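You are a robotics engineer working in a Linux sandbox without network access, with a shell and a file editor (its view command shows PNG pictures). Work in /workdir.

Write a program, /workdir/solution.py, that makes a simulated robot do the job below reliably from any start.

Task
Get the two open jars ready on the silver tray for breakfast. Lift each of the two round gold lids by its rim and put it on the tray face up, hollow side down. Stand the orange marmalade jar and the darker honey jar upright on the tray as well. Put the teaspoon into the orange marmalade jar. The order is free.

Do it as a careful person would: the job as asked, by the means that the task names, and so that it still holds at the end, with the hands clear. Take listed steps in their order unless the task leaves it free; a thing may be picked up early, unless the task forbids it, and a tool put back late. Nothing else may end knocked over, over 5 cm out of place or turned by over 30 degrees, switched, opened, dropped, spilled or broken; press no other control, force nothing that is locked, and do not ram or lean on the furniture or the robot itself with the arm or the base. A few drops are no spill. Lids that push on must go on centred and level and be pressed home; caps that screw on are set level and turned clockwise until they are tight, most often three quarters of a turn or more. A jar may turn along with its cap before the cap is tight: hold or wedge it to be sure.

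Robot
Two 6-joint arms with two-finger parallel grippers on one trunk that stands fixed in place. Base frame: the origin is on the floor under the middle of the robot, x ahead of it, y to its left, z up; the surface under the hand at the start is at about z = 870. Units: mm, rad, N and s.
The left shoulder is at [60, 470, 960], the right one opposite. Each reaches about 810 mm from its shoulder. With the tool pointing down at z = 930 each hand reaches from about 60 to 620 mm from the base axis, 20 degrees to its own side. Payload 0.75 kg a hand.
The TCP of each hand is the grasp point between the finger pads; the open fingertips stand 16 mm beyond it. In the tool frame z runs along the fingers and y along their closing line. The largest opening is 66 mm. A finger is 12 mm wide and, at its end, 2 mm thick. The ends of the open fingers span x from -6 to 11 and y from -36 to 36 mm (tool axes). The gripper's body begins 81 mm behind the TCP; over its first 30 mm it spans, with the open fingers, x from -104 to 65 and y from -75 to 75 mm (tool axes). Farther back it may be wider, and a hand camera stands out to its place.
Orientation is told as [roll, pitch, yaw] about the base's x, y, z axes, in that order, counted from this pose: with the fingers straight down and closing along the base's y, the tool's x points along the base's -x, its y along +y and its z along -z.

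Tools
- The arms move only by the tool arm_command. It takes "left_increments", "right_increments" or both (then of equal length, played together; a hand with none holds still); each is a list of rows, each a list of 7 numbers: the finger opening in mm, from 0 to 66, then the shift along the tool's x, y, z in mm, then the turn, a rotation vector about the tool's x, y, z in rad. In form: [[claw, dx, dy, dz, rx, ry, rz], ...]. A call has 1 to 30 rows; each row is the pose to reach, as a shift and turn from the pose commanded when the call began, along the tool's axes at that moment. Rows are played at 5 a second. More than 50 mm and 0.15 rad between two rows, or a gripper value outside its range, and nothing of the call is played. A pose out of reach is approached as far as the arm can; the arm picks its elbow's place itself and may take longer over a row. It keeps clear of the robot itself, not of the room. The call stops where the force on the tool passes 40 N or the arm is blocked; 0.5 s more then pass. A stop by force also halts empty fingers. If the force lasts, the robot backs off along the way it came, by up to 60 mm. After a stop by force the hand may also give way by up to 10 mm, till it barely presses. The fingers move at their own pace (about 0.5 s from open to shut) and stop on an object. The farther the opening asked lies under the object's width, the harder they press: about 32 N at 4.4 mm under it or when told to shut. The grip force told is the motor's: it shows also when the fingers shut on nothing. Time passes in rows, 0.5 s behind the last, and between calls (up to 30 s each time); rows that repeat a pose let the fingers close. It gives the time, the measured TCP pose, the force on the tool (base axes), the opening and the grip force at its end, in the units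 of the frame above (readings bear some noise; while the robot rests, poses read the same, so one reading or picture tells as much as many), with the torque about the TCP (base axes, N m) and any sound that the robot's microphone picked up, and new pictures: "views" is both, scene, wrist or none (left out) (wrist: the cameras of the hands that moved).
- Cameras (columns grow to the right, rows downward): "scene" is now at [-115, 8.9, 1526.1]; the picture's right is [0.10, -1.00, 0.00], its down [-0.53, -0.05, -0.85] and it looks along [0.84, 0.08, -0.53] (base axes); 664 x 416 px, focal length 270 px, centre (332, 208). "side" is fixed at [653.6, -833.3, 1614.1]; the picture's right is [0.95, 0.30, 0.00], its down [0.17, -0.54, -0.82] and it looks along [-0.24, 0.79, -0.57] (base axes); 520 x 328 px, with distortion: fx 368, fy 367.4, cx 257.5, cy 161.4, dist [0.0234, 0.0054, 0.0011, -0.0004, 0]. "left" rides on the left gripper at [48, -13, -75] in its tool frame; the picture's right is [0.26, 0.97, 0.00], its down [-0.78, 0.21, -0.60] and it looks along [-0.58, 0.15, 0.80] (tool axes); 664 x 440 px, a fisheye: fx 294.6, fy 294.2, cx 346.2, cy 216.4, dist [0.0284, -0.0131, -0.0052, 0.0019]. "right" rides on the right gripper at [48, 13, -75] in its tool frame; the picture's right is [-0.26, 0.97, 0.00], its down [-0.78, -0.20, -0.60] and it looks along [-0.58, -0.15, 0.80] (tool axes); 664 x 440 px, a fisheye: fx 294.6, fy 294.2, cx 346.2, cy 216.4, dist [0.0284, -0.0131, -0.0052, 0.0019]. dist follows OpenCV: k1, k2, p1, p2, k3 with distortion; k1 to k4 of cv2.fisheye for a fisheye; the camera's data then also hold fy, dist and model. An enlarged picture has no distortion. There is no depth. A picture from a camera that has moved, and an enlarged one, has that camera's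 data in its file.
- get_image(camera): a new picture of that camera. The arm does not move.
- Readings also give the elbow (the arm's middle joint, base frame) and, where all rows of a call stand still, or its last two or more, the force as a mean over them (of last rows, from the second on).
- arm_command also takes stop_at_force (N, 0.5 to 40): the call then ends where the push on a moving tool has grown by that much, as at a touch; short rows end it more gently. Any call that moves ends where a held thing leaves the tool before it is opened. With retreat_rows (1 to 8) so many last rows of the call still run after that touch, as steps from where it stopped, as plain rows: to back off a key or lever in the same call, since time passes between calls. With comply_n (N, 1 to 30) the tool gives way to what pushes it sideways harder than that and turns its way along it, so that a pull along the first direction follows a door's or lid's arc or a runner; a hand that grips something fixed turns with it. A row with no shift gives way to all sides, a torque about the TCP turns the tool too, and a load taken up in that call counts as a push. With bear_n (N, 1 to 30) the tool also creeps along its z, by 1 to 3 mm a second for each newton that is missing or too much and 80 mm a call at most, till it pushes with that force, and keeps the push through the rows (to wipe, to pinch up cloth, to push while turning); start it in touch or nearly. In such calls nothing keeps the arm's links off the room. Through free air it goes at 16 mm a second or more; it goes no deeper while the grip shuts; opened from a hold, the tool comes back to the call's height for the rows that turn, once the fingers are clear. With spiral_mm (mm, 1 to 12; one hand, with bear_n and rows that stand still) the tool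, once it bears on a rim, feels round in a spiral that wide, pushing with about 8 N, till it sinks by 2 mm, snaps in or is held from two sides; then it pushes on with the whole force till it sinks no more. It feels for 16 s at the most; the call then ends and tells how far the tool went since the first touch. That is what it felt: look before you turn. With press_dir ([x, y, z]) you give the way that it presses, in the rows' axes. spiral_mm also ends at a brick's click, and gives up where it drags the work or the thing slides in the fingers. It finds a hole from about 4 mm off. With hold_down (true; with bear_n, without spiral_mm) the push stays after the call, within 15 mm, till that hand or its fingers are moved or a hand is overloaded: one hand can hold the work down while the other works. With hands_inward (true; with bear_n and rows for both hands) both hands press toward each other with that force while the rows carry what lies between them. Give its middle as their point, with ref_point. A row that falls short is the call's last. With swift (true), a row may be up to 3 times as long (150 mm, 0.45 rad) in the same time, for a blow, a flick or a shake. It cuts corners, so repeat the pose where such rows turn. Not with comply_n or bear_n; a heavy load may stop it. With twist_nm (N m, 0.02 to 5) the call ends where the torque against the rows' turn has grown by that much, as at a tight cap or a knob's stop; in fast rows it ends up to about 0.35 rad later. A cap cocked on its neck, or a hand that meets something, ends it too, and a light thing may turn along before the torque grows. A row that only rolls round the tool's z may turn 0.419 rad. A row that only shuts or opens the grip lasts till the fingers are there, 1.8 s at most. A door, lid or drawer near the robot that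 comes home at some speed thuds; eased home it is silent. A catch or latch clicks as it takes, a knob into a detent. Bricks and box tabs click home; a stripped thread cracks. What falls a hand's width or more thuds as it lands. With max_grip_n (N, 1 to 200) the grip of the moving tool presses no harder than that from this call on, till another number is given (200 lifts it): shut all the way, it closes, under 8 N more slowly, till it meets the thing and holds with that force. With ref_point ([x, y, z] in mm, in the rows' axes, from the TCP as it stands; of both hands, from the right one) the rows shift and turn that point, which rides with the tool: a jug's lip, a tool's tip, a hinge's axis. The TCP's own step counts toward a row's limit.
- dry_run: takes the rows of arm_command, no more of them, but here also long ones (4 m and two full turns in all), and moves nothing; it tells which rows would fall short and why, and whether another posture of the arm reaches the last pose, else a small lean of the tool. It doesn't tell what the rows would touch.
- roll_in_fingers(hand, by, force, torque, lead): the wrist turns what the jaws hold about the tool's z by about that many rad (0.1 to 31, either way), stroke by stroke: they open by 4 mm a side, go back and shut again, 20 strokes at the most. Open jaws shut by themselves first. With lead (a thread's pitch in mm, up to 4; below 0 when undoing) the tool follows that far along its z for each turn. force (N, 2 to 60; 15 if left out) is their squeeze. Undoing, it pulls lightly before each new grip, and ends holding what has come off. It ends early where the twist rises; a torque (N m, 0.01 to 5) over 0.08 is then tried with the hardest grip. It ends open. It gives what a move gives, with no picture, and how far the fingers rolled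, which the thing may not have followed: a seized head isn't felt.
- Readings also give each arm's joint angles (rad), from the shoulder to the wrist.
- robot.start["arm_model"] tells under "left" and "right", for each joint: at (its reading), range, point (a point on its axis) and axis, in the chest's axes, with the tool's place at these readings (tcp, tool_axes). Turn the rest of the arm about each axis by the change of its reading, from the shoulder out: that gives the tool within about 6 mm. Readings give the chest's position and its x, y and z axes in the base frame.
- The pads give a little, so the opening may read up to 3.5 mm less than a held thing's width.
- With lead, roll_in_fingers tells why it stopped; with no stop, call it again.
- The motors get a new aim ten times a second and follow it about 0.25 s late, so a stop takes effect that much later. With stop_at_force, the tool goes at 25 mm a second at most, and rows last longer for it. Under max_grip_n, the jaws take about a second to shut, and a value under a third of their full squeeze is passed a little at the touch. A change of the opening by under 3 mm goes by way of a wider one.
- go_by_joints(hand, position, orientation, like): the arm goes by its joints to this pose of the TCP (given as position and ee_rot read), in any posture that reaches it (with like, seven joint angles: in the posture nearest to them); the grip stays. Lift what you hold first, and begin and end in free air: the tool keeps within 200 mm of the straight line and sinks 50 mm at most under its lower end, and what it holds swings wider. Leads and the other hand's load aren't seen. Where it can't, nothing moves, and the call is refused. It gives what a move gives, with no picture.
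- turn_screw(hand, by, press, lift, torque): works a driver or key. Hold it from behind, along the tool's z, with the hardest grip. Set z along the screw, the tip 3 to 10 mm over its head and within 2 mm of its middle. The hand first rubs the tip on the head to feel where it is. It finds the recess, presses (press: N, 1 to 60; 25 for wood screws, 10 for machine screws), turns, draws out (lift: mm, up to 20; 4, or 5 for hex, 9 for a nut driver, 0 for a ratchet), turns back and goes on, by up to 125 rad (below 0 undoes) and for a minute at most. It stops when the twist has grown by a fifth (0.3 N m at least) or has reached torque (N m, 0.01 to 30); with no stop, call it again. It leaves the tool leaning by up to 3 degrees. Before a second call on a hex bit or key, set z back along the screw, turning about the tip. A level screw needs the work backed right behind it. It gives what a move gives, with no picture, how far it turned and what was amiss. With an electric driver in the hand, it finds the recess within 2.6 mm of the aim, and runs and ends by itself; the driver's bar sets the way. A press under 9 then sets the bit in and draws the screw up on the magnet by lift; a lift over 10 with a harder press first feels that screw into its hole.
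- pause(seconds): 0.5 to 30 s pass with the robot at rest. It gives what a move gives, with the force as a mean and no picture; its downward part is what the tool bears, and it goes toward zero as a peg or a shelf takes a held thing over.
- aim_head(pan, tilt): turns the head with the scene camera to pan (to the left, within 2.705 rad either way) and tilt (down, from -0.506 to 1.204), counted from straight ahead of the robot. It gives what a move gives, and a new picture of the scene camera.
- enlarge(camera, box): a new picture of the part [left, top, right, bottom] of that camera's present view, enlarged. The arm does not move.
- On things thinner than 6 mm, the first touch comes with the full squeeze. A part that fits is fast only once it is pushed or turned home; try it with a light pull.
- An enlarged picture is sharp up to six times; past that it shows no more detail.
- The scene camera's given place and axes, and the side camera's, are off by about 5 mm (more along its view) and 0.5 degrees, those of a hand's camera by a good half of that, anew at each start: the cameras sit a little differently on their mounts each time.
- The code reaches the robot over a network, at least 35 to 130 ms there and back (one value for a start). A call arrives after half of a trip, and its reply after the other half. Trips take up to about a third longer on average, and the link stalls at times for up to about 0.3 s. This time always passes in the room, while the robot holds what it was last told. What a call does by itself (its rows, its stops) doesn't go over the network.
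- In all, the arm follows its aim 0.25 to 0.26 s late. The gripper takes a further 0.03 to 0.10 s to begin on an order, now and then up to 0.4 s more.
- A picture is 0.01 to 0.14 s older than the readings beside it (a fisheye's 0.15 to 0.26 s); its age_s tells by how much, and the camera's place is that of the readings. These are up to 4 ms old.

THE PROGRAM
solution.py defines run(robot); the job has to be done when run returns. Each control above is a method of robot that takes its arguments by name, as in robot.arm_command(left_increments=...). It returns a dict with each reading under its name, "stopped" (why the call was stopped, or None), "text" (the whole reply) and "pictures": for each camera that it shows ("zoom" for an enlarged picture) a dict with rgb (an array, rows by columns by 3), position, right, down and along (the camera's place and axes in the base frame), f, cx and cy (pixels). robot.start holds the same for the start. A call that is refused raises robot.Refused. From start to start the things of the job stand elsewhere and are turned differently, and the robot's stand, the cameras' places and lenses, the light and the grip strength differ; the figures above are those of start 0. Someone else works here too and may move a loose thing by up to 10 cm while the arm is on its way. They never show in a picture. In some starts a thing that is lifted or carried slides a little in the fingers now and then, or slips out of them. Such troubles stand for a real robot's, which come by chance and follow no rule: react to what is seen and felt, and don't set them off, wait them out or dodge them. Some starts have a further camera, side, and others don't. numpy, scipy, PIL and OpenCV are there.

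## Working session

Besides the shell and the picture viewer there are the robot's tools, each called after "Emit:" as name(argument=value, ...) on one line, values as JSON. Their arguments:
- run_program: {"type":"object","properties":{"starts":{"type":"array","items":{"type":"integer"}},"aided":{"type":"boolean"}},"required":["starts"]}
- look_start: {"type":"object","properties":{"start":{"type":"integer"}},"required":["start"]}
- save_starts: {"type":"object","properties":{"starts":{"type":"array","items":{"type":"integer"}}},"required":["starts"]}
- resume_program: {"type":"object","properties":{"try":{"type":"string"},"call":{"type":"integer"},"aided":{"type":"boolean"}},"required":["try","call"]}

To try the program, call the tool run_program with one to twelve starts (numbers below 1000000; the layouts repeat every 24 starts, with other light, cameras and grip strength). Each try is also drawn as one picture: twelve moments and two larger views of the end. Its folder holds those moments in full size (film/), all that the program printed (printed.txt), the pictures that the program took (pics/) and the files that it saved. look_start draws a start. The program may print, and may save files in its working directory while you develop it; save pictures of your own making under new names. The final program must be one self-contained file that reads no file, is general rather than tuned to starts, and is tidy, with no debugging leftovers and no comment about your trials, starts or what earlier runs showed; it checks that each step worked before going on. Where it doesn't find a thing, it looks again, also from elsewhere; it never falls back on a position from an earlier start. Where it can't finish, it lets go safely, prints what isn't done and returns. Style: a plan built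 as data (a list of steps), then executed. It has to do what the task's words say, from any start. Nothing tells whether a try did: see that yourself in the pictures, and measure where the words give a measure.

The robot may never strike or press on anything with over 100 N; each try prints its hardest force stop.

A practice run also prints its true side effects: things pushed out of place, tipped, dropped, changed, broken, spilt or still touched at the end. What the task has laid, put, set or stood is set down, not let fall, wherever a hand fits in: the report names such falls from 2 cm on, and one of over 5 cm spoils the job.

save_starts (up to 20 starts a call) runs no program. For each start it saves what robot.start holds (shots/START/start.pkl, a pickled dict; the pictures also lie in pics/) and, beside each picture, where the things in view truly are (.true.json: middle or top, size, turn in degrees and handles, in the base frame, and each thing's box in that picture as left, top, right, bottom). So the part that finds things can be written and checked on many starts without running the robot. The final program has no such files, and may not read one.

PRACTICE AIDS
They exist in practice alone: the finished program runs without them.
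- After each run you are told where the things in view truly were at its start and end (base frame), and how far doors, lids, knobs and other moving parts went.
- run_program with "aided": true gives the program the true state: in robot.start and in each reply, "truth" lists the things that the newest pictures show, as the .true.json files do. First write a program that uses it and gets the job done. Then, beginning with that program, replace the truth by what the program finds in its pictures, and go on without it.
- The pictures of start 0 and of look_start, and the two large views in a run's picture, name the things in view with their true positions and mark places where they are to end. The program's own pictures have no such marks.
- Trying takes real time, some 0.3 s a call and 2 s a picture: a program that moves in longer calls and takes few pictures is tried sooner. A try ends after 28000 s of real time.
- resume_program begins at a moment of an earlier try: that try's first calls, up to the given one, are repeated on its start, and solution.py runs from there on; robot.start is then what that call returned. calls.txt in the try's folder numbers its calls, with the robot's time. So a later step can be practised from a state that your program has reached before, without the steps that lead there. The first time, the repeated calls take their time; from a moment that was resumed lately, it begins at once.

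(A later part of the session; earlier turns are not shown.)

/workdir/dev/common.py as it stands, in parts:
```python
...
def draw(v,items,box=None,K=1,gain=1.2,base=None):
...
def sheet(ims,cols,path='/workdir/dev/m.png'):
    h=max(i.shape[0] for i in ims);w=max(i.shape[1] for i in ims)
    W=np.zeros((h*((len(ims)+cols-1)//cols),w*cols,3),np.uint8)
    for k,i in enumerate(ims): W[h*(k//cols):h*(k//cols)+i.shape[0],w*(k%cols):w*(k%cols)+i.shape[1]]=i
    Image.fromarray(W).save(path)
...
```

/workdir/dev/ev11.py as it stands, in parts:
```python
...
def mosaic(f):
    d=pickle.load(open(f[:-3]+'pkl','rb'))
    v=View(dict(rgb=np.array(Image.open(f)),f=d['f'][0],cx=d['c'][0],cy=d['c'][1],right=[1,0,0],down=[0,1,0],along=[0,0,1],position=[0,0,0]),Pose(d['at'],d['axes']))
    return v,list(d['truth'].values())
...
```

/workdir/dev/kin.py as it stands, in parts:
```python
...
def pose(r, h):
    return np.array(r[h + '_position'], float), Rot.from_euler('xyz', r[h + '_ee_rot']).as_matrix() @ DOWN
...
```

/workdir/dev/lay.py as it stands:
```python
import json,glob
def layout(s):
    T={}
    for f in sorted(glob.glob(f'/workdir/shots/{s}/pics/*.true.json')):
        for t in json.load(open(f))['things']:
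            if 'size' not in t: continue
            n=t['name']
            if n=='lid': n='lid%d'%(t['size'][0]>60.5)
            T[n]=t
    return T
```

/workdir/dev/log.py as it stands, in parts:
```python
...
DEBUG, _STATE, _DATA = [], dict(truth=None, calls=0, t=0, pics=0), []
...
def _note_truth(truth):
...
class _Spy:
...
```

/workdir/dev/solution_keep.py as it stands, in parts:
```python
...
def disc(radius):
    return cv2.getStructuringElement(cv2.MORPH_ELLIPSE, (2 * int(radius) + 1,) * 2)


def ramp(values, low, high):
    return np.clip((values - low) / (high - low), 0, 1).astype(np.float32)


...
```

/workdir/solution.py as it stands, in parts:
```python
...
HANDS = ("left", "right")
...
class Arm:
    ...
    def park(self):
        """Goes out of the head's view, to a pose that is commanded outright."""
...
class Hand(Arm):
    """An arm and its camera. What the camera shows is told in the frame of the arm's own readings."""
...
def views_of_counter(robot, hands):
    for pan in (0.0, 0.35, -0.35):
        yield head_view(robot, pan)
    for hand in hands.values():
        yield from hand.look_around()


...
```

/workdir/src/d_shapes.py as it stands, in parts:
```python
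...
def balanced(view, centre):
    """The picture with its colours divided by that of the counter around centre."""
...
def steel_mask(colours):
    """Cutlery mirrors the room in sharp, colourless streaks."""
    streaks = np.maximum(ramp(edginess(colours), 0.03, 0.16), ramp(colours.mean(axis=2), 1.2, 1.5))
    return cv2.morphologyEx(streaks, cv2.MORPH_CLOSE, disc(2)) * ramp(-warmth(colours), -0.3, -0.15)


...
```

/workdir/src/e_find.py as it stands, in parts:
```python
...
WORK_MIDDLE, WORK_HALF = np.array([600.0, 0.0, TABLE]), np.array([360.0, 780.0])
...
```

```bash
cd /workdir && cat src/e_find.py src/g_hand.py dev/log.py
```

```text
# ---------------------------------------------------------------- finding things

@dataclass(frozen=True, eq=False)
class Kind:
    """A kind of round thing: how it looks and how it is taken."""
    shape: Round
    colour: callable
    cover: float                # the least part of it that shows this colour
    glass: bool = False
    hold: tuple = (0.0, 0.0)    # the height at which it is gripped, and how far that lies beyond the TCP
    pitches: tuple = ()         # leans of the tool, in degrees, the best first
    approach: tuple = ()        # stations on the way in, as (back, up) from the grasp
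    lift: float = 0.0           # how high it is carried


LID_WAYS = (9.5, 11.0), (25, 35, 12, 45), ((120, 180), (34, 72), (14, 32), (7, 17)), 36.0
JAR_WAYS = (45, 55, 65, 35, 75), ((150, 120), (100, 60), (55, 30), (33, 18)), 50.0
LID = Kind(LID_SHAPE, gold, 0.65, False, *LID_WAYS)
MARMALADE = Kind(MARMALADE_SHAPE, orange, 0.33, True, (96.0, 6.0), *JAR_WAYS)
HONEY = Kind(HONEY_SHAPE, amber, 0.28, True, (89.0, 6.0), *JAR_WAYS)
CUP = Kind(CUP_SHAPE, scarlet, 0.7)

TRAY, SPOON, MARMALADE_JAR, LIDS = "tray", "teaspoon", "marmalade jar", ("first lid", "second lid")
KINDS = {"cup": CUP, MARMALADE_JAR: MARMALADE, "honey jar": HONEY, **dict.fromkeys(LIDS, LID)}
TO_MOVE = tuple(name for name, kind in KINDS.items() if kind.pitches)
WORK_MIDDLE, WORK_HALF = np.array([600.0, 0.0, TABLE]), np.array([360.0, 780.0])


def silhouette(view, points, margin):
    """The part of the picture that these points span, widened by margin mm."""
    hull = cv2.convexHull(np.clip(view.pixels(points), -5000, 5000).round().astype(np.int32))
    region = cv2.fillConvexPoly(np.zeros(view.rgb.shape[:2], np.float32), hull, 1)
    return cv2.dilate(region, disc(margin * view.scale(points.mean(axis=0))))


def outline_mask(view, colours, kind, at):
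    if kind.glass:
        return solid_mask(colours, np.clip(4 * view.scale(at), 2, 4))
    return cv2.morphologyEx(kind.colour(colours), cv2.MORPH_CLOSE, disc(np.clip(2 * view.scale(at), 1, 3)))


def find_round(view, colours, kind):
    """Where a thing of that kind stands, or None. What is hidden counts for less than its colour would."""
    core = kind.shape.core
    tint = blurred(kind.colour(colours) * view.usable + 0.7 * kind.cover * (1 - view.usable), 0.8)
    places = grid((AHEAD, WORK_HALF[0], 8), (LEFT, WORK_HALF[1], 8))
    pose, cover = match(view, tint, (core, np.full(len(core), 1 / len(core))), [upright(WORK_MIDDLE)], places)
    DEBUG.append(round(float(cover),2))
    if cover < kind.cover:
        return None
    mask, toward = outline_mask(view, colours, kind, pose.at), level(heading(pose.at - view.pose.at))
    shifts = grid((toward, 12 + 0.45 * kind.shape.height, 3), (np.cross(UP, toward), 24, 3))
    pose = seek(view, mask, kind.shape.outline, pose, shifts, 1.5)[0]
    found = fit(view, mask, kind.shape.outline, pose, pose, pose.at, [8, 8, 0, 0, 0, 0], 4, 1.0 * kind.glass)
    DEBUG.append('/%.2f/%.1f'%(found.support,found.visible))
    return found.pose if kind is CUP or (found.visible > 0.5 and found.support > 0.5) else None


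def sweep(view, mask, pattern, cell, yaws):
    """The pose on the counter at which a flat pattern agrees best with the mask, to within a cell."""
    points, weights = pattern
    x, y = (np.arange(-half, half + 1, cell) for half in WORK_HALF + 100)
    places = WORK_MIDDLE + np.stack([*np.meshgrid(x, y, indexing="ij"), np.zeros((len(x), len(y)))], axis=2)
    layout = sample(mask, view.pixels(places + points[:, 2].mean() * UP))
    half = int(np.linalg.norm(points, axis=1).max() / cell) + 2
    best = (-np.inf, None)
    for yaw in yaws:
        kernel = np.zeros((2 * half + 1,) * 2, np.float32)
        np.add.at(kernel, tuple((half + (points @ about_z(yaw).T)[:, :2] / cell).round().astype(int).T), weights)
        scores = cv2.filter2D(layout, -1, kernel, borderType=cv2.BORDER_CONSTANT)
        if scores.max() > best[0]:
            best = scores.max(), upright(places[np.unravel_index(scores.argmax(), scores.shape)], yaw)
    return best[1]


def spun(pose, half, step):
    """The pose turned about its own upright by all angles on a grid."""
    return [pose.times(upright((0, 0, 0), angle)) for angle in np.arange(-half, half + step / 2, step)]


def find_tray(view, colours):
    edges = blurred(ramp(edginess(colours), 0.02, 0.08) * view.usable, max(3 * view.scale(WORK_MIDDLE), 0.7))
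    rough = sweep(view, edges, TRAY_PATTERN, 6, np.radians(np.arange(0, 180, 3)))
    pose, score = match(view, edges, TRAY_PATTERN, spun(rough, 0.04, 0.008), grid((AHEAD, 8, 2), (LEFT, 8, 2)))
    DEBUG.append(round(float(score),2))
    return pose if score > 0.3 else None


def find_lying_spoon(view, colours):
    """The teaspoon, where it lies on a light surface that is seen steeply enough."""
    surface = cv2.medianBlur(np.clip(100 * colours.mean(axis=2), 0, 255).astype(np.uint8), 41)
    mask = blurred(steel_mask(colours) * view.usable * cv2.erode(ramp(surface, 50, 60), disc(5)), 0.7)
    circle = view.pose.at + (view.pose.at[2] - TABLE) * (1.5 * level(np.arange(0, 6.3, 0.1)) - UP)
    mask *= silhouette(view, np.clip(circle, WORK_MIDDLE - [*WORK_HALF, 0], WORK_MIDDLE + [*WORK_HALF, 0]), 0)
    rough = sweep(view, mask, SPOON_PATTERN, 2.5, np.radians(np.arange(0, 360, 5)))
    poses = spun(rough, 0.09, 0.03) + spun(rough.times(upright((0, 0, 0), np.pi)), 0.09, 0.03)
    pose, score = match(view, mask, SPOON_PATTERN, poses, grid((AHEAD, 10, 2), (LEFT, 10, 2)))
    bowl = sample(mask, view.pixels(pose.place(BOWL + grid((AHEAD, 10, 5), (LEFT, 10, 5))))[None]).mean()
    DEBUG.append('%.2f/%.2f'%(score,bowl))
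    return pose if score > 0.5 and bowl > 0.65 else None


def handle_shows(view, colours, jar):
    """Whether a thin stick, unlike what lies to both sides of it, stands out of the jar."""
    toward = level(heading(jar.at - view.pose.at))
    across, heights = np.cross(UP, toward), np.arange(-14.0, 15.0, 2.0)[:, None]
    middles = jar.at + 118 * UP + grid((across, 33, 1.5), (toward, 30, 10))
    sticks = np.vstack([middles[:, None] + heights * (UP + lean * across) for lean in np.arange(-0.5, 0.6, 0.1)])
    left, middle, right = (sample(blurred(colours, 0.7), view.pixels(sticks + side * across)) for side in (8, 0, -8))
    contrast = np.maximum(middle - np.maximum(left, right), np.minimum(left, right) - middle)
    score = np.percentile(contrast.max(axis=2), 25, axis=1).max()
    DEBUG.append('H%.2f'%score)
    return score > 0.22


def search(view, dipped):
    """The poses of the things that this view shows. A spoon that was dipped and shows in the jar gets the jar's pose."""
    colours, view, scene = balanced(view, WORK_MIDDLE), copy.copy(view), {}
    for name, kind in KINDS.items():
        scene[name] = find_round(view, colours, kind)
        if scene[name]:
            view.usable = view.usable * (1 - silhouette(view, kind.shape.outline(scene[name], view.pose.at)[0], 8))
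    scene[TRAY] = find_tray(view, colours)
    if scene[TRAY]:
        corners = np.array([(1, 1, 0), (-1, 1, 0), (-1, -1, 0), (1, -1, 0)])
        outer, inner = (scene[TRAY].place(corners * [*(TRAY_HALF - inset), 0] + 8 * UP) for inset in (-10, 26))
        view.usable = view.usable * (1 - silhouette(view, outer, 0) + silhouette(view, inner, 0))
    scene[SPOON] = find_lying_spoon(view, colours)
    if dipped and not scene[SPOON] and scene[MARMALADE_JAR] and handle_shows(view, colours, scene[MARMALADE_JAR]):
        scene[SPOON] = scene[MARMALADE_JAR]
    return {name: pose for name, pose in scene.items() if pose}


def named_like(seen, scene):
    """What was seen, with the two lids named as in the scene."""
    other = dict(zip(LIDS, LIDS[::-1]))
    swapped = {other.get(name, name): pose for name, pose in seen.items()}
    return max((seen, swapped), key=lambda one: sum(max(150 - apart(one[name].at, scene[name].at), 0)
                                                    for name in LIDS if name in one and name in scene))


def completed(scene, seen):
    """The scene plus what only another view has shown, set right by the nearest thing that both have."""
    seen = named_like(seen, scene)
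    shared = [name for name in seen if name in scene and apart(seen[name].at, scene[name].at) < 80]
    added = {}
    for name in set(seen) - set(scene):
        mark = min(shared, key=lambda other: apart(seen[other].at, seen[name].at), default=None)
        added[name] = seen[name].shifted(scene[mark].at - seen[mark].at) if mark else seen[name]
    return scene | added
# ---------------------------------------------------------------- a hand with its camera

class Hand(Arm):
    """An arm and its camera. What the camera shows is told in the frame of the arm's own readings."""

    def __init__(self, robot, hand):
        super().__init__(robot, hand)
        self.mount, self.mount_support = None, 0.0
        self.look(robot.start)

    def look(self, reply=None):
        view = View((reply or self.robot.get_image(camera=self.hand))["pictures"][self.hand])
        view.pose = self.pose.holding(view.pose)
        if self.opening == OPEN and self.mount_support < 0.99:
            self.find_mount(view)
        view.pose = self.pose.times(self.mount or view.pose)
        return view

    def find_mount(self, view):
        """Works out where the camera truly sits from where it sees the fingertips."""
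        mask, outline, tool = finger_mask(view), finger_outline(OPEN), upright((0, 0, 0))
        start = seek(view, mask, outline, tool, grid((AHEAD, 10, 1), (LEFT, 10, 1), (UP, 9, 3)), 2)[0]
        found = fit(view, mask, outline, start, tool, view.pose.at, [3, 3, 3, 0.005, 0.005, 0.005], 5)
        if found.support > max(self.mount_support, 0.9):
            self.mount, self.mount_support = found.pose.holding(view.pose), found.support

    def look_around(self):
        """Views of the counter from three places high over its front edge."""
        views = []
        for outward in (0.0, -0.4, -0.8):
            self.swing(resting(self.hand, outward))
            views.append(self.look())
        self.park()
        return views

    def sight(self, name, expected, span):
        """The pose of a round thing that is expected within span of that pose."""
        kind, view = KINDS[name], self.look()
        colours = balanced(view, expected.at)
        mask = outline_mask(view, colours, kind, expected.at)
        shifts = grid((AHEAD, span, 3), (LEFT, span, 3), (UP, min(span, 21), 3))
        start = seek(view, mask, kind.shape.outline, expected, shifts, 3)[0]
        spread = np.repeat([10, 0.06], 3) * min(span / 18, 1)
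        found = fit(view, mask, kind.shape.outline, start, expected, self.pose.at, spread, 8, 1.0 * kind.glass)
        core = view.pixels(found.pose.place(kind.shape.core))[None]
        cover = sample(kind.colour(colours), core).sum() / max(sample(view.usable, core).sum(), 1)
        LOG('sight', name, view, found, cover, self, expected)
        against_room = view.pose.axes[2, 2] > -0.05
        coloured = span < 18 or cover > 0.6 * kind.cover
        if found.support < (0.4 if against_room else 0.55 if coloured else 0.8):
            raise Trouble(f"the {self.hand} hand does not see the {name} where it was")
        return found.pose

    def sight_spoon(self, expected, span, rise):
        """The pose of the spoon on the counter, expected within span and rise of that pose."""
        view = self.look()
        mask = steel_mask(balanced(view, expected.at))
        shifts = grid((AHEAD, span, 3), (LEFT, span, 3), (UP, rise, 6))
        pose = match(view, blurred(mask, 2.5), SPOON_PATTERN, spun(expected, 0.12, 0.06), shifts)[0]
        shifts = grid((AHEAD, 4, 1), (LEFT, 4, 1), (UP, min(rise, 4), 2))
        pose, score = match(view, blurred(mask, 1.2), SPOON_PATTERN, spun(pose, 0.045, 0.015), shifts)
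        LOG('spoon', view, pose, score, self, expected)
        if score < 0.3:
            raise Trouble(f"the {self.hand} hand does not see the teaspoon where it was")
        return pose

    def sight_held_spoon(self, empty, expected_pivot):
        """The spoon in the tool frame; empty is the view from the same pose without it."""
        view = self.look()
        fingers = ramp(finger_mask(empty), 0.6, 0.8) * ramp(-warmth(empty.rgb / 255), -0.25, -0.15)
        mask = blurred((2 * changed(empty, view) - 1) * (1 - cv2.dilate(fingers, disc(2))), 1.0)
        found = []
        for droop in np.radians(np.arange(-12, 30, 1.5)):
            held = spoon_in_hand(expected_pivot + droop)
            poses = [self.pose.times(held.turned(angle * UP, FINGERTIPS)) for angle in np.arange(-0.06, 0.07, 0.03)]
            shifts = grid((poses[2].axes[:, 0], 15, 3), (self.pose.axes[:, 1], 2, 1))
            pose, score = match(view, mask, SPOON_PATTERN, poses, shifts)
            found.append((score - 0.15 * abs(droop), self.pose.holding(pose)))
        score, held = max(found, key=lambda pair: pair[0])
        LOG('pair', empty, view, self, held, score)
        if score < 0.6:
            raise Trouble(f"the {self.hand} hand does not see how it holds the teaspoon")
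        return held

    def holds(self, name):
        least, most = (4, 14) if name == SPOON else (46, 63.5)
        return self.opening == 0 and least < self.width < most

    def check_hold(self, name):
        if not self.holds(name):
            raise Trouble(f"the {name} is not in the {self.hand} hand")




# ---------------------------------------------------------------- development logging
import pickle, time, traceback
from PIL import Image
np.set_printoptions(precision=1, suppress=True, linewidth=200)
_log = open('log.txt', 'w')
DEBUG, _STATE, _DATA = [], dict(truth=None, calls=0, t=0, pics=0), []
def say(*a): print('%3d %5.0f' % (_STATE['calls'], _STATE['t']), *a, file=_log, flush=True)
def _draw(v, items, name):
    im = np.clip(v.rgb * 1.2, 0, 255).astype(np.uint8)
    for pts, col in items:
        for u in v.pixels(pts):
            if np.all(np.abs(u) < 5000): cv2.circle(im, (int(u[0] * 16), int(u[1] * 16)), 10, col, -1, cv2.LINE_AA, 4)
    cv2.putText(im, '%d %s' % (_STATE['calls'], name), (8, 22), 0, .7, (255, 255, 0), 2)
    Image.fromarray(im).save('v%03d.jpg' % _STATE['calls'], quality=88)
def _truth(name, near):
    key = {'first lid': 'lid', 'second lid': 'lid', 'marmalade jar': 'orange marmalade jar', 'tray': 'baking tray'}.get(name, name)
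    c = [t for t in _STATE['truth'] or [] if t['name'] == key]
    return min(c, key=lambda t: apart(np.array(t['centre']), near)) if c else None
def _tell(name, near):
    t = _truth(name, near)
    return 'true %s foot %s tilt %s yaw %s' % (t['centre'][:2], t['foot_top_z'], t['tilt'], t['yaw']) if t else ''
def LOG(what, *a):
    if what == 'sight':
        name, view, found, cover, hand, expected = a
        say(' sight', name, 'sup %.2f vis %.2f cov %.2f' % (found.support, found.visible, cover), 'at', found.pose.at, 'moved', found.pose.at - expected.at,
            'tilt', np.degrees(found.pose.axes[:2, 2] @ about_z(bearing(hand.hand, found.pose.at))[:2, :2]), 'mount %.2f' % hand.mount_support, _tell(name, found.pose.at))
        _draw(view, [(KINDS[name].shape.outline(found.pose, view.pose.at)[0], (0, 255, 0))], name)
    elif what == 'spoon':
        view, pose, score, hand, expected = a
        say(' spoon', '%.2f' % score, pose.at, 'moved', pose.at - expected.at, 'yaw %.1f' % np.degrees(heading(pose.axes[:, 0])), _tell(SPOON, pose.at))
        _draw(view, [(pose.place(SPOON_PATTERN[0][SPOON_PATTERN[1] < 0]), (0, 255, 0))], 'spoon')
    elif what == 'pair':
        empty, view, hand, held, score = a
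        pickle.dump(dict(a=empty.rgb.astype(np.uint8), b=view.rgb.astype(np.uint8), cam=(view.focal, view.middle, view.dist), pa=(empty.pose.at, empty.pose.axes), pb=(view.pose.at, view.pose.axes), tool=(hand.pose.at, hand.pose.axes), hand=hand.hand, truth=dict(_STATE.get('all', {}))), open('p%03d.pkl' % _STATE['calls'], 'wb'))
        _draw(view, [(hand.pose.times(held).place(SPOON_PATTERN[0][SPOON_PATTERN[1] < 0]), (0, 255, 0))], 'pair'); say('  pair %.2f tilt %.0f' % (score, np.degrees(np.arcsin(-hand.pose.times(held).axes[2, 0]))), held.place(HANDLE), _tell(SPOON, hand.pose.at))
    elif what == 'at':
        tag, hand, goal = a
        if 'gripped' in tag: _STATE['gripped'] = True
        say(' ', tag, 'err', (hand.pose.at - goal.at) @ about_z(bearing(hand.hand, goal.at)), 'deg', np.degrees(turn_of(hand.pose.axes @ goal.axes.T) @ about_z(bearing(hand.hand, goal.at))),
            'w %.1f' % hand.width, 'F', np.array(_STATE['reply'][hand.hand + '_contact_force']) @ about_z(bearing(hand.hand, goal.at)), 'q', hand.joints.round(2).tolist())
    elif what == 'look':
        hand, tag = a
        if LOOKS or tag == 'spoon left': _draw(hand.look(), [], tag)
        name = _STATE['step'].name
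        say('  look', tag, _tell(name, hand.pose.at))
    elif what == 'scene':
        sc = a[0]; out = []
        for n, p in sc.items():
            t = _truth(n, p.at); out.append('%s %s%s' % (n[:3], p.at[:2].round(), '%s' % (p.at - t['centre'])[:2].round() if t else ''))
        say('scene', *out, *DEBUG); DEBUG.clear()
    elif what == 'step':
        s = _STATE['step'] = a[0]; _STATE['gripped'] = False
        say('STEP', s.name, s.hand, round(np.degrees(s.pitch)), s.skew, s.draw, s.spot)
    else:
        say(what, *a)
def _note_truth(truth):
    _STATE['truth'] = truth; T = _STATE.setdefault('all', {})
    for t in truth:
        if 'size' not in t: continue
        n = t['name']
        if n == 'lid': n = 'lid%d' % (t['size'][0] > 60.5)
        mine = _STATE.get('step') and {'first lid': 'lid', 'second lid': 'lid', MARMALADE_JAR: 'orange marmalade jar'}.get(_STATE['step'].name, _STATE['step'].name) == t['name'] and _STATE.get('gripped')
        if n in T and not mine and (np.linalg.norm(np.subtract(T[n]['centre'], t['centre'])) > 4 or abs(T[n]['tilt'] - t['tilt']) > 4):
            say('MOVED', n, T[n]['centre'], '->', t['centre'], 'yaw', T[n]['yaw'], '->', t['yaw'], 'tilt', t['tilt'])
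        T[n] = t
class _Spy:
    def __init__(self, robot): self._robot, self.start, self.Refused = robot, robot.start, robot.Refused
    def __getattr__(self, name):
        def call(**k):
            r = getattr(self._robot, name)(**k)
            _STATE['reply'] = r; _STATE['calls'] += 1; _STATE['t'] = r.get('t', _STATE['t'])
            if r.get('truth'): _note_truth(r['truth'])
            if r.get('stopped'): say('STOPPED', r['stopped'])
            for line in r['text'].split('\n'):
                if 'sound' in line or 'heard' in line: say('SOUND', line)
            return r
        return call
_play = Arm.play
_joints = open('joints.txt', 'w')
def _logged_play(self, aims, **options):
    try: _play(self, aims, **options)
    finally:
        f = lambda v: ' '.join('%5d' % round(x * 1000) for x in v)
        print(_STATE['calls'], self.hand[0], 'n%2d' % len(aims), 'q', f(self.joints), '| lag', f(self.joints - joints_for(self.hand, aims[-1])), '| z %.1f' % self.pose.at[2], 'F', np.array(_STATE['reply'][self.hand + '_contact_force']) @ about_z(self.joints[0]), file=_joints, flush=True)
Arm.play = _logged_play
_head_view = head_view
def head_view(robot, pan):
    view = _head_view(robot, pan)
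    Image.fromarray(view.rgb.astype(np.uint8)).save('h%03d.png' % _STATE['calls'])
    pickle.dump(dict(at=view.pose.at, axes=view.pose.axes, f=view.focal, c=view.middle, truth=dict(_STATE.get('all', {}))), open('h%03d.pkl' % _STATE['calls'], 'wb'))
    return view
_run = run
LOOKS = False
def run(robot):
    if robot.start.get('truth'): _note_truth(robot.start['truth'])
    try: _run(_Spy(robot))
    except Exception: say(traceback.format_exc()); print(traceback.format_exc()[-300:])
```

```bash
cd /workdir && cat dev/sum.py dev/sh2.py dev/ev11.py; ls dev runs | head -150
```

```text
import sys,glob,re
for r in sorted(glob.glob('/workdir/runs/'+sys.argv[1]+'*'),key=lambda r:int(r.split('start')[1])):
    L=open(r+'/log.txt').read().split('\n')
    steps=[l.split('STEP ')[1].split() for l in L if 'STEP' in l]
    print(r.split('/')[-1],'t',L[-2].split()[1] if L[-2].strip() else '?',' '.join(s[0][:3]+(s[2][0] if s[0]!='teaspoon' else s[1][0]).upper() for s in steps))
    for l in L:
        if re.search('TROUBLE|STOPPED|SOUND|Error|MOVED|NOTE',l): print('    ',l[:int(sys.argv[2]) if len(sys.argv)>2 else 150])
import sys,glob
from PIL import Image
cols=int(sys.argv[1]); K=float(sys.argv[2]); fs=[]
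for a in sys.argv[3:]:
    r,s,calls=a.split(':')
    fs+=['/workdir/runs/%s_start%s/v%03d.jpg'%(r,s,int(c)) for c in calls.split(',')]
w,h=int(664*K),int(440*K)
W=Image.new('RGB',(w*cols,h*((len(fs)+cols-1)//cols)))
for k,f in enumerate(fs): W.paste(Image.open(f).resize((w,h),Image.LANCZOS),(w*(k%cols),h*(k//cols)))
W.save('/workdir/dev/m.png')
exec(open('/workdir/dev/ev5.py').read().split("if __name__")[0])
def mosaic(f):
    d=pickle.load(open(f[:-3]+'pkl','rb'))
    v=View(dict(rgb=np.array(Image.open(f)),f=d['f'][0],cx=d['c'][0],cy=d['c'][1],right=[1,0,0],down=[0,1,0],along=[0,0,1],position=[0,0,0]),Pose(d['at'],d['axes']))
    return v,list(d['truth'].values())
def mosaics(pat='runs/02*/h*.png'):
    last=None
    for f in sorted(glob.glob(pat)):
        v,T=mosaic(f); key=(f.split('/')[1],str([np.round(np.array(t['centre'])/5) for t in T]))
        if key!=last: yield f,v,T
        last=key
if __name__=='__main__':
  for f,v,T in mosaics():
    t0=time.time(); sc=search(v,True); 'H' in str(DEBUG) or handle_shows(v,balanced(v,WORK_MIDDLE),sc[MARMALADE_JAR]); report(f[5:-4].replace('_start',':')+' %.1fs'%(time.time()-t0),sc,T)
dev:
__pycache__
build.sh
col.py
collect.py
common.py
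ev1.py
ev10.py
ev11.py
ev12.py
ev13.py
ev2.py
ev3.py
ev4.py
ev5.py
ev6.py
ev7.py
ev8.py
ev9.py
fake.py
fing.py
fingfit.py
head0.py
id1.py
id2.py
id3.py
id4.py
kin.py
lay.py
list.py
log.py
m.png
montage.py
o.txt
prof.py
scenes0.png
scenes1.png
sh.py
sh2.py
solution_021.py
solution_024.py
solution_keep.py
sp.py
spoontest.py
sum.py
sysid.py
t1.py
t2.py
t3.py
t4.py
t5.py
t6.py
t8.py
vis.py

runs:
003_start0
004_start0
005_start10
006_start1
006_start2
007_start12
007_start20
007_start39
007_start4
007_start47
007_start6
008_start0
009_start0
010_start0
010_start1
010_start2
011_start0
012_start0
013_start0
014_start0
015_start0
016_start0
017_start0
018_start0
019_start0
019_start1
019_start2
019_start4
019_start6
020_start0
021_start1
021_start2
021_start3
021_start4
021_start5
021_start6
021_start7
021_start8
022_start4
023_start0
024_start10
024_start11
024_start12
024_start13
024_start14
024_start15
024_start16
024_start9
025_start16
```

```bash
cd /workdir && cat dev/ev5.py dev/common.py dev/ev6.py; head -c 3500 runs/024_start12/log.txt; ls runs/024_start12 | head -100 | tr '\n' ' '
```

```text
exec(open('dev/common.py').read())
def report(tag,sc,truth):
    out=[]
    for n,tn in ((TRAY,'baking tray'),(MARMALADE_JAR,'orange marmalade jar'),('honey jar','honey jar'),('first lid','lid'),('second lid','lid'),(SPOON,'teaspoon')):
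        if n not in sc: out.append(n[:3]+' MISSING'); continue
        c=[t for t in truth if t['name']==tn]
        if not c: out.append(n[:3]+' ?'); continue
        t=min(c,key=lambda t:apart(np.array(t['centre']),sc[n].at)); e=(sc[n].at-t['centre'])[:2]
        a=wrap(heading(sc[n].axes[:,0])-np.radians(t['yaw']))
        if n==TRAY: a=wrap(2*a)/2
        out.append('%s %3d %3d'%(n[:3],*e)+(' %4.1f'%np.degrees(a) if n in (TRAY,SPOON) else ''))
    print(tag,' | '.join(out),'cup',sc['cup'].at[:2].round() if 'cup' in sc else None,*DEBUG); DEBUG.clear()
def overlay(v,sc):
    it=[(KINDS[n].shape.outline(p,v.pose.at)[0][::3],(0,255,0)) for n,p in sc.items() if n in KINDS]
    if TRAY in sc: it.append((sc[TRAY].place(TRAY_PATTERN[0][:66]),(0,255,255)))
    if SPOON in sc: it.append((sc[SPOON].place(SPOON_PATTERN[0][SPOON_PATTERN[1]<0][::2]),(255,0,0)))
    return it
if __name__=='__main__':
  ims=[]
  for run in sorted(glob.glob('runs/00[67]_*')):
    D=pickle.load(open(run+'/data.pkl','rb'))
    v=View(D[0]['pics']['scene']); t0=time.time()
    sc=search(v,{},(*TO_MOVE,SPOON)); report(run[5:]+' %.1fs'%(time.time()-t0),sc,D[0]['truth'])
    ims.append(draw(v,overlay(v,sc),(170,70,330,220),1.5))
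  sheet(ims,4)
import sys,pickle,glob,os,time
DEBUG=[]
for f in sorted(glob.glob('/workdir/src/[a-z]_*.py')): exec(compile(open(f).read(),f,'exec'))
from PIL import Image
np.set_printoptions(precision=1,suppress=True,linewidth=200)
def draw(v,items,box=None,K=1,gain=1.2,base=None):
    im=np.clip(v.rgb*gain,0,255).astype(np.uint8) if base is None else np.repeat((base*200).astype(np.uint8)[...,None],3,2)
    im=cv2.resize(im,None,fx=K,fy=K,interpolation=cv2.INTER_CUBIC)
    for pts,col in items:
        for u in (v.pixels(pts)+.5)*K-.5:
            if np.all(np.abs(u)<5000): cv2.circle(im,(int(u[0]*16),int(u[1]*16)),12,col,-1,cv2.LINE_AA,4)
    if box is not None:
        im=np.pad(im,((600,600),(600,600),(0,0)))[600+int(box[1]*K):600+int(box[1]*K)+int(box[3]*K),600+int(box[0]*K):600+int(box[0]*K)+int(box[2]*K)]
    return im
def sheet(ims,cols,path='/workdir/dev/m.png'):
    h=max(i.shape[0] for i in ims);w=max(i.shape[1] for i in ims)
    W=np.zeros((h*((len(ims)+cols-1)//cols),w*cols,3),np.uint8)
    for k,i in enumerate(ims): W[h*(k//cols):h*(k//cols)+i.shape[0],w*(k%cols):w*(k%cols)+i.shape[1]]=i
    Image.fromarray(W).save(path)
def calib(pic,pose,width=66):
    v=View(pic); v.pose=pose.holding(v.pose); I=upright([0,0,0]); F=finger_mask(v); o=finger_outline(width)
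    p,sc=seek(v,F,o,I,grid(([1,0,0],10,1),([0,1,0],10,1),([0,0,1],9,3)),2)
    f=fit(v,F,o,p,I,v.pose.at,[3,3,3,.005,.005,.005],5)
    return f.pose.holding(v.pose),f
exec(open('dev/common.py').read()); exec(open('dev/lay.py').read())
def scene_of(s):
    T={**layout(s+24),**layout(s)} if s<16 else layout(s)
    P=lambda t:upright([*t['centre'][:2],TABLE],np.radians(t['yaw']))
    sc={TRAY:P(T['baking tray']),SPOON:P(T['teaspoon']),MARMALADE_JAR:P(T['orange marmalade jar']),'honey jar':P(T['honey jar']),'first lid':P(T['lid1']),'second lid':P(T['lid0'])}
    sc['cup']=upright([850,sc[TRAY].at[1]+55,TABLE]); return sc
def picture(sc,plan,s):
    im=np.full((300,480,3),255,np.uint8); y0=sc[TRAY].at[1]; px=lambda p:(int(240-(p[1]-y0)/3),int(310-p[0]/3))
    cv2.polylines(im,[np.array([px(sc[TRAY].place([a*195,b*135,0])) for a,b in((1,1),(1,-1),(-1,-1),(-1,1))])],True,(0,0,0))
    col={MARMALADE_JAR:(255,128,0),'honey jar':(120,0,0),'cup':(255,0,0)}
    for n in KINDS:
        if n in sc: cv2.circle(im,px(sc[n].at),int(KINDS[n].shape.radius/3),col.get(n,(190,170,0)),1)
    cv2.line(im,px(sc[SPOON].place([-70,0,0])),px(sc[SPOON].place([70,0,0])),(0,0,0)); cv2.circle(im,px(sc[SPOON].place([45,0,0])),5,(0,0,0))
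    for k,st in enumerate(plan):
        if st.spot is not None: cv2.circle(im,px(st.spot),int(KINDS[st.name].shape.radius/3),col.get(st.name,(190,170,0)),-1)
    for k,st in enumerate(plan):
        p=st.spot if st.spot is not None else sc[SPOON].at
        cv2.putText(im,'%d%s%d%s%s'%(k,st.hand[0].upper(),round(np.degrees(st.pitch)),'*' if st.skew else '','d' if st.draw else ''),(px(p)[0]-18,px(p)[1]-12),0,.4,(0,0,255),1)
    im=im[20:240,80:400].copy(); cv2.putText(im,str(s),(5,20),0,.6,(0,0,0),2); return im
def costs_of(sc,plan):
    now=dict(sc); cs=[]
    for st in plan:
        if st.spot is None: cs.append('dip %.1f'%best_dip(now)[0]); continue
        cs.append('%s %.1f+%.1f m%d'%(st.name[:3],taking_cost(st,now),placing_costs(st,now,st.spot[None])[0],tray_margin(now[TRAY],st.spot)-KINDS[st.name].shape.radius)); now[st.name]=upright(st.spot)
    return ' | '.join(cs)
if __name__=='__main__':
  ims=[]
  for s in [int(a) for a in sys.argv[1:]] or range(24):
    sc=scene_of(s); t0=time.time(); plan=make_plan(sc,(*TO_MOVE,SPOON))
    print(s,'%.1fs'%(time.time()-t0),len(plan),costs_of(sc,plan)); ims.append(picture(sc,plan,s))
  sheet(ims,4)
  7    10 NOTE missing ['teaspoon']
 10    15 NOTE missing ['teaspoon']
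 13    20 NOTE missing ['teaspoon']
 21    36 NOTE missing ['teaspoon']
 21    36 scene sec [ 474. -121.][ 4. -3.] cup [ 863. -332.] hon [ 715. -623.][11. -7.] fir [ 477. -645.][ 7. -7.] tra [ 592. -376.][-2. -4.] mar [ 705. -160.][10. -2.] tea [676. 573.][390. 755.] 0.98 /0.81/1.0 0.71 /0.75/1.0 0.53 /0.85/1.0 0.97 /1.00/1.0 0.92 /1.00/1.0 0.53 0.72/0.57 0.98 /0.71/1.0 0.71 /0.78/1.0 0.51 /0.82/1.0 0.95 /1.00/1.0 0.74 /1.00/0.5 0.51 0.56/0.47 0.97 /0.84/1.0 0.75 /0.75/1.0 0.53 /0.98/1.0 0.97 /1.00/1.0 0.91 /1.00/1.0 0.56 0.72/0.61 0.49 0.23 0.2 0.68 /1.00/0.4 0.68 /1.00/0.4 0.2 0.34/0.12 0.49 0.23 0.2 0.46 0.46 0.27 0.53/0.80
 21    36 STEP honey jar right 75 0.0 0 [ 703.7 -418.9  870. ]
 24    60  sight honey jar sup 0.90 vis 1.00 cov 0.50 at [ 704.2 -617.6  873.2] moved [-10.9   5.6   3.2] tilt [-1.4 -1.9] mount 1.00 true [704.0, -616.0] foot [870.0, 966.0] tilt 0 yaw 159.0
 26    62  sight honey jar sup 0.94 vis 1.00 cov 0.49 at [ 704.7 -618.6  873.5] moved [ 0.5 -1.   0.3] tilt [-2.9 -1.5] mount 1.00 true [704.0, -616.0] foot [870.0, 966.0] tilt 0 yaw 159.0
 28    65  sight honey jar sup 0.81 vis 0.91 cov 0.44 at [ 705.2 -620.4  873.1] moved [ 0.5 -1.8 -0.3] tilt [-3.4 -1.5] mount 1.00 true [704.0, -616.0] foot [870.0, 966.0] tilt 0 yaw 159.0
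 30    68  sight honey jar sup 0.50 vis 0.58 cov 0.11 at [ 702.2 -629.7  874. ] moved [-3.  -9.3  0.8] tilt [-3.1 -1. ] mount 1.00 true [704.0, -616.0] foot [870.0, 966.0] tilt 0 yaw 159.0
 32    69  sight honey jar sup 0.61 vis 0.57 cov 0.12 at [ 702.  -629.3  873.4] moved [-0.2  0.4 -0.5] tilt [-2.7 -1.1] mount 1.00 true [704.0, -616.0] foot [870.0, 966.0] tilt 0 yaw 159.0
 33    72   grasp err [-0.7  0.8 -0.1] deg [-0.  0.  0.] w 66.0 F [-19.1   0.9   2.1] q [-0.24, 0.57, 1.63, 0.0, -0.41, 0.02]
 35    75   gripped err [-0.5  1.   0.1] deg [-0.2  0.   0. ] w 54.7 F [ 2.3 -0.7  0.1] q [-0.24, 0.57, 1.63, 0.0, -0.41, 0.02]
 36    77   lifted err [ 0.5 -0.4  2.9] deg [-0.3 -0.4  0. ] w 52.8 F [-15.4   0.6  -9.2] q [-0.24, 0.56, 1.43, 0.0, -0.22, 0.02]
 36    77   look lifted true [732.0, -625.0] foot [919.0, 1017.0] tilt 1 yaw 157.0
 37    82   carried err [ 0.9 -0.2 -0.6] deg [ 0.  -0.4  0.1] w 52.8 F [ 21.4  -0.2 -12.5] q [0.07, 0.49, 1.58, -0.0, -0.29, 0.02]
 37    82   look carried true [720.0, -412.0] foot [915.0, 1013.0] tilt 1 yaw 176.0
 42    90   touch [ 1.4 -2.7 -6.3 -8.4 -8.6]
 43    92   down err [-34.2  -0.3   3.3] deg [ 0.2 -1.  -0. ] w 52.8 F [ 7.1  0.2 -0.6] q [0.07, 0.47, 1.78, -0.0, -0.5, 0.02]
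 43    92   look down true [686.0, -413.0] foot [874.0, 971.0] tilt 1 yaw 176.0
 52   108 NOTE missing ['teaspoon']
 55   113 NOTE missing ['teaspoon']
 58   119 NOTE missing ['teaspoon']
 66   135 NOTE missing ['teaspoon']
 66   135 scene sec [ 474. -121.][ 4. -3.] cup [ 863. -332.] hon [ 705. -421.][18. -8.] fir [ 477. -645.][ 7. -7.] tra [ 592. -376.][-2. -4.] mar [ 705. -161.][10. -3.] tea [676. 573.][390. 755.] 0.98 /0.81/1.0 0.73 /0.77/1.0 0.51 /0.79/1.0 0.98 /1.00/1.0 0.92 /1.00/1.0 0.51 0.68/0.59 0.98 /0.70/1.0 0.71 /0.77/1.0 0.53 /0.76/1.0 0.95 /1.00/1.0 0.73 /1.00/0.5 0.49 0.52/0.32 0.97 /0.83/1.0 0.75 /0.77/1.0 0.51 /0.79/1.0 0.97 /1.00/1.0 0.91 /1.00/1.0 0.54 0.72/0.57 0.49 0.23 0.2 0.6 0.6 0.18 0.30/0.13 0.49 0.23 0.2 0.46 0.46 0.27 0.53/0.77
 66   135 STEP second lid right 25 0.0 0 [ 494.3 -333.2  870. ]
 69   148  sight second lid sup 0.98 vis 1.00 cov 0.99 at [ 467.3 -117.7  873.7] moved [-7.   3.2 calls.txt film film.png h007.pkl h007.png h010.pkl h010.png h013.pkl h013.png h052.pkl h052.png h055.pkl h055.png h058.pkl h058.png h094.pkl h094.png h097.pkl h097.png h100.pkl h100.png h136.pkl h136.png h139.pkl h139.png h142.pkl h142.png h182.pkl h182.png h185.pkl h185.png h188.pkl h188.png h225.pkl h225.png h228.pkl h228.png h231.pkl h231.png h256.pkl h256.png h259.pkl h259.png h262.pkl h262.png h300.pkl h300.png h303.pkl h303.png h306.pkl h306.png h325.pkl h325.png h328.pkl h328.png h331.pkl h331.png h350.pkl h350.png h353.pkl h353.png h356.pkl h356.png h375.pkl h375.png h378.pkl h378.png h381.pkl h381.png h400.pkl h400.png h403.pkl h403.png h406.pkl h406.png h425.pkl h425.png h428.pkl h428.png h431.pkl h431.png h450.pkl h450.png h453.pkl h453.png h456.pkl h456.png h475.pkl h475.png h478.pkl h478.png h481.pkl h481.png h499.pkl h499.png h502.pkl h502.png h505.pkl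 h505.png h535.pkl 
```

View /workdir/runs/024_start12/h007.png

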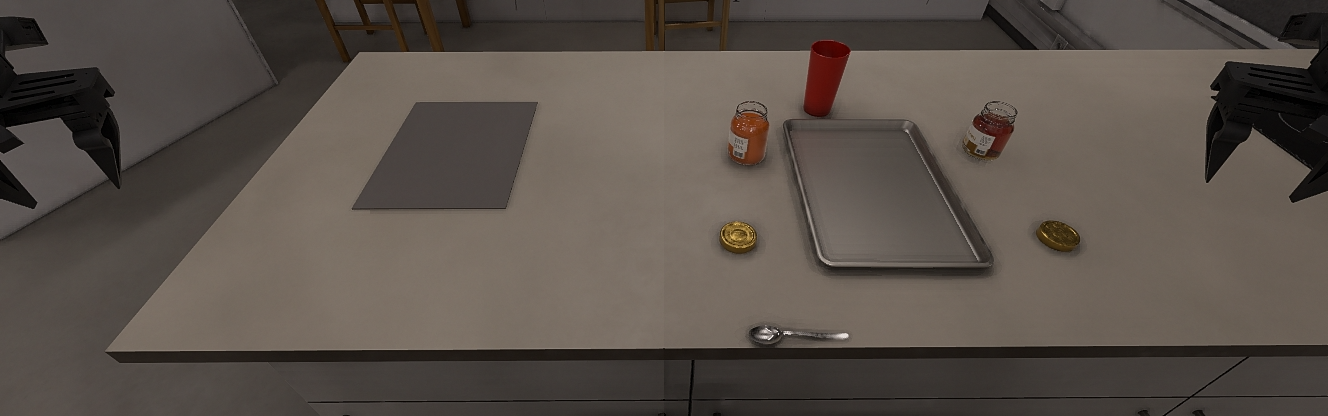

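```bash
cd /workdir && cat dev/ev13.py dev/ev12.py; cat > dev/ev14.py <<'EOF'
__name__='x'; exec(open('/workdir/dev/ev11.py').read())
v,T=mosaic('runs/024_start12/h007.png')
colours=balanced(v,WORK_MIDDLE)
surface = cv2.medianBlur(np.clip(100 * colours.mean(axis=2), 0, 255).astype(np.uint8), 41)
m1=steel_mask(colours); m2=cv2.erode(ramp(surface, 50, 60), disc(5))
box=(700,290,200,100)
sheet([draw(v,[],box,3),draw(v,[],box,3,base=m1),draw(v,[],box,3,base=m2),draw(v,[],box,3,base=m1*m2)],2)
EOF
python dev/ev14.py
```

```text
__name__='x'; exec(open('/workdir/dev/ev11.py').read())
import json
for k in (0,1,2,4,5,7,9,12):
    S=pickle.load(open('/workdir/shots/%d/start.pkl'%k,'rb'))
    for h in HANDS:
        T=[]
        for f in glob.glob('/workdir/shots/%d/pics/*.true.json'%k):
            j=json.load(open(f)); T+=j if isinstance(j,list) else j.get('things',[])
        T=[t for t in T if 'centre' in t]
        report('%d %s'%(k,h[0]),search(View(S['pictures'][h]),False),T)
__name__='x'; exec(open('/workdir/dev/ev11.py').read())
ims=[]
for f in ['021_start1/h007','021_start2/h007','021_start5/h007','021_start5/h034','021_start3/h223','021_start4/h221','021_start7/h165','021_start5/h161']:
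    v,T=mosaic('runs/%s.png'%f); t=[t for t in T if t['name']=='teaspoon'][0]
    u=v.pixels(np.array(t['centre'])); print(f,t['centre'],t['yaw'],t['tilt'])
    ims.append(draw(v,[],(u[0]-90,u[1]-75,180,150),2.2))
sheet(ims,4)
```

View /workdir/dev/m.png

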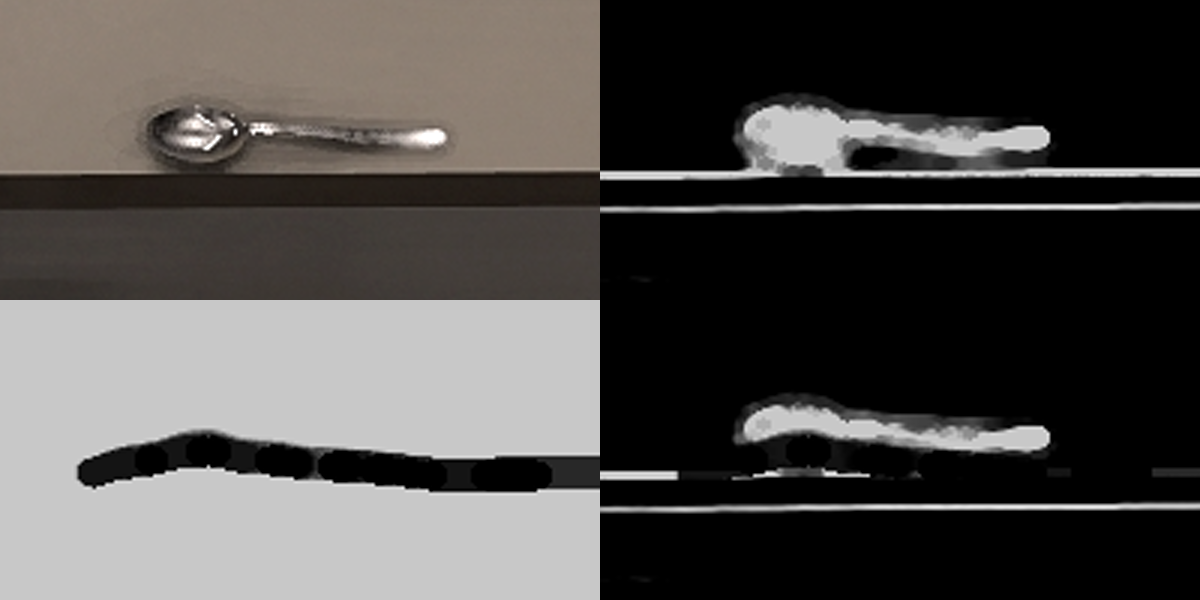

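```bash
cd /workdir && cat dev/build.sh && cat > dev/exp_views.py <<'EOF'
def run(robot):
    _note_truth(robot.start['truth'])
    robot=_Spy(robot)
    hands = {side: Hand(robot, side) for side in HANDS}
    for hand in hands.values(): hand.park()
    out=[]
    for k,view in enumerate(views_of_counter(robot,hands)):
        out.append(dict(rgb=view.rgb.astype(np.uint8),focal=view.focal,middle=view.middle,model=view.model,dist=view.dist,at=view.pose.at,axes=view.pose.axes))
    pickle.dump(dict(views=out,truth=dict(_STATE['all'])),open('views.pkl','wb'))
EOF
cat src/[a-z]_*.py dev/log.py dev/exp_views.py > solution.py
```

```text
cd /workdir && cat src/[a-z]_*.py dev/log.py > solution.py && python -c "import ast;ast.parse(open('solution.py').read())"
```

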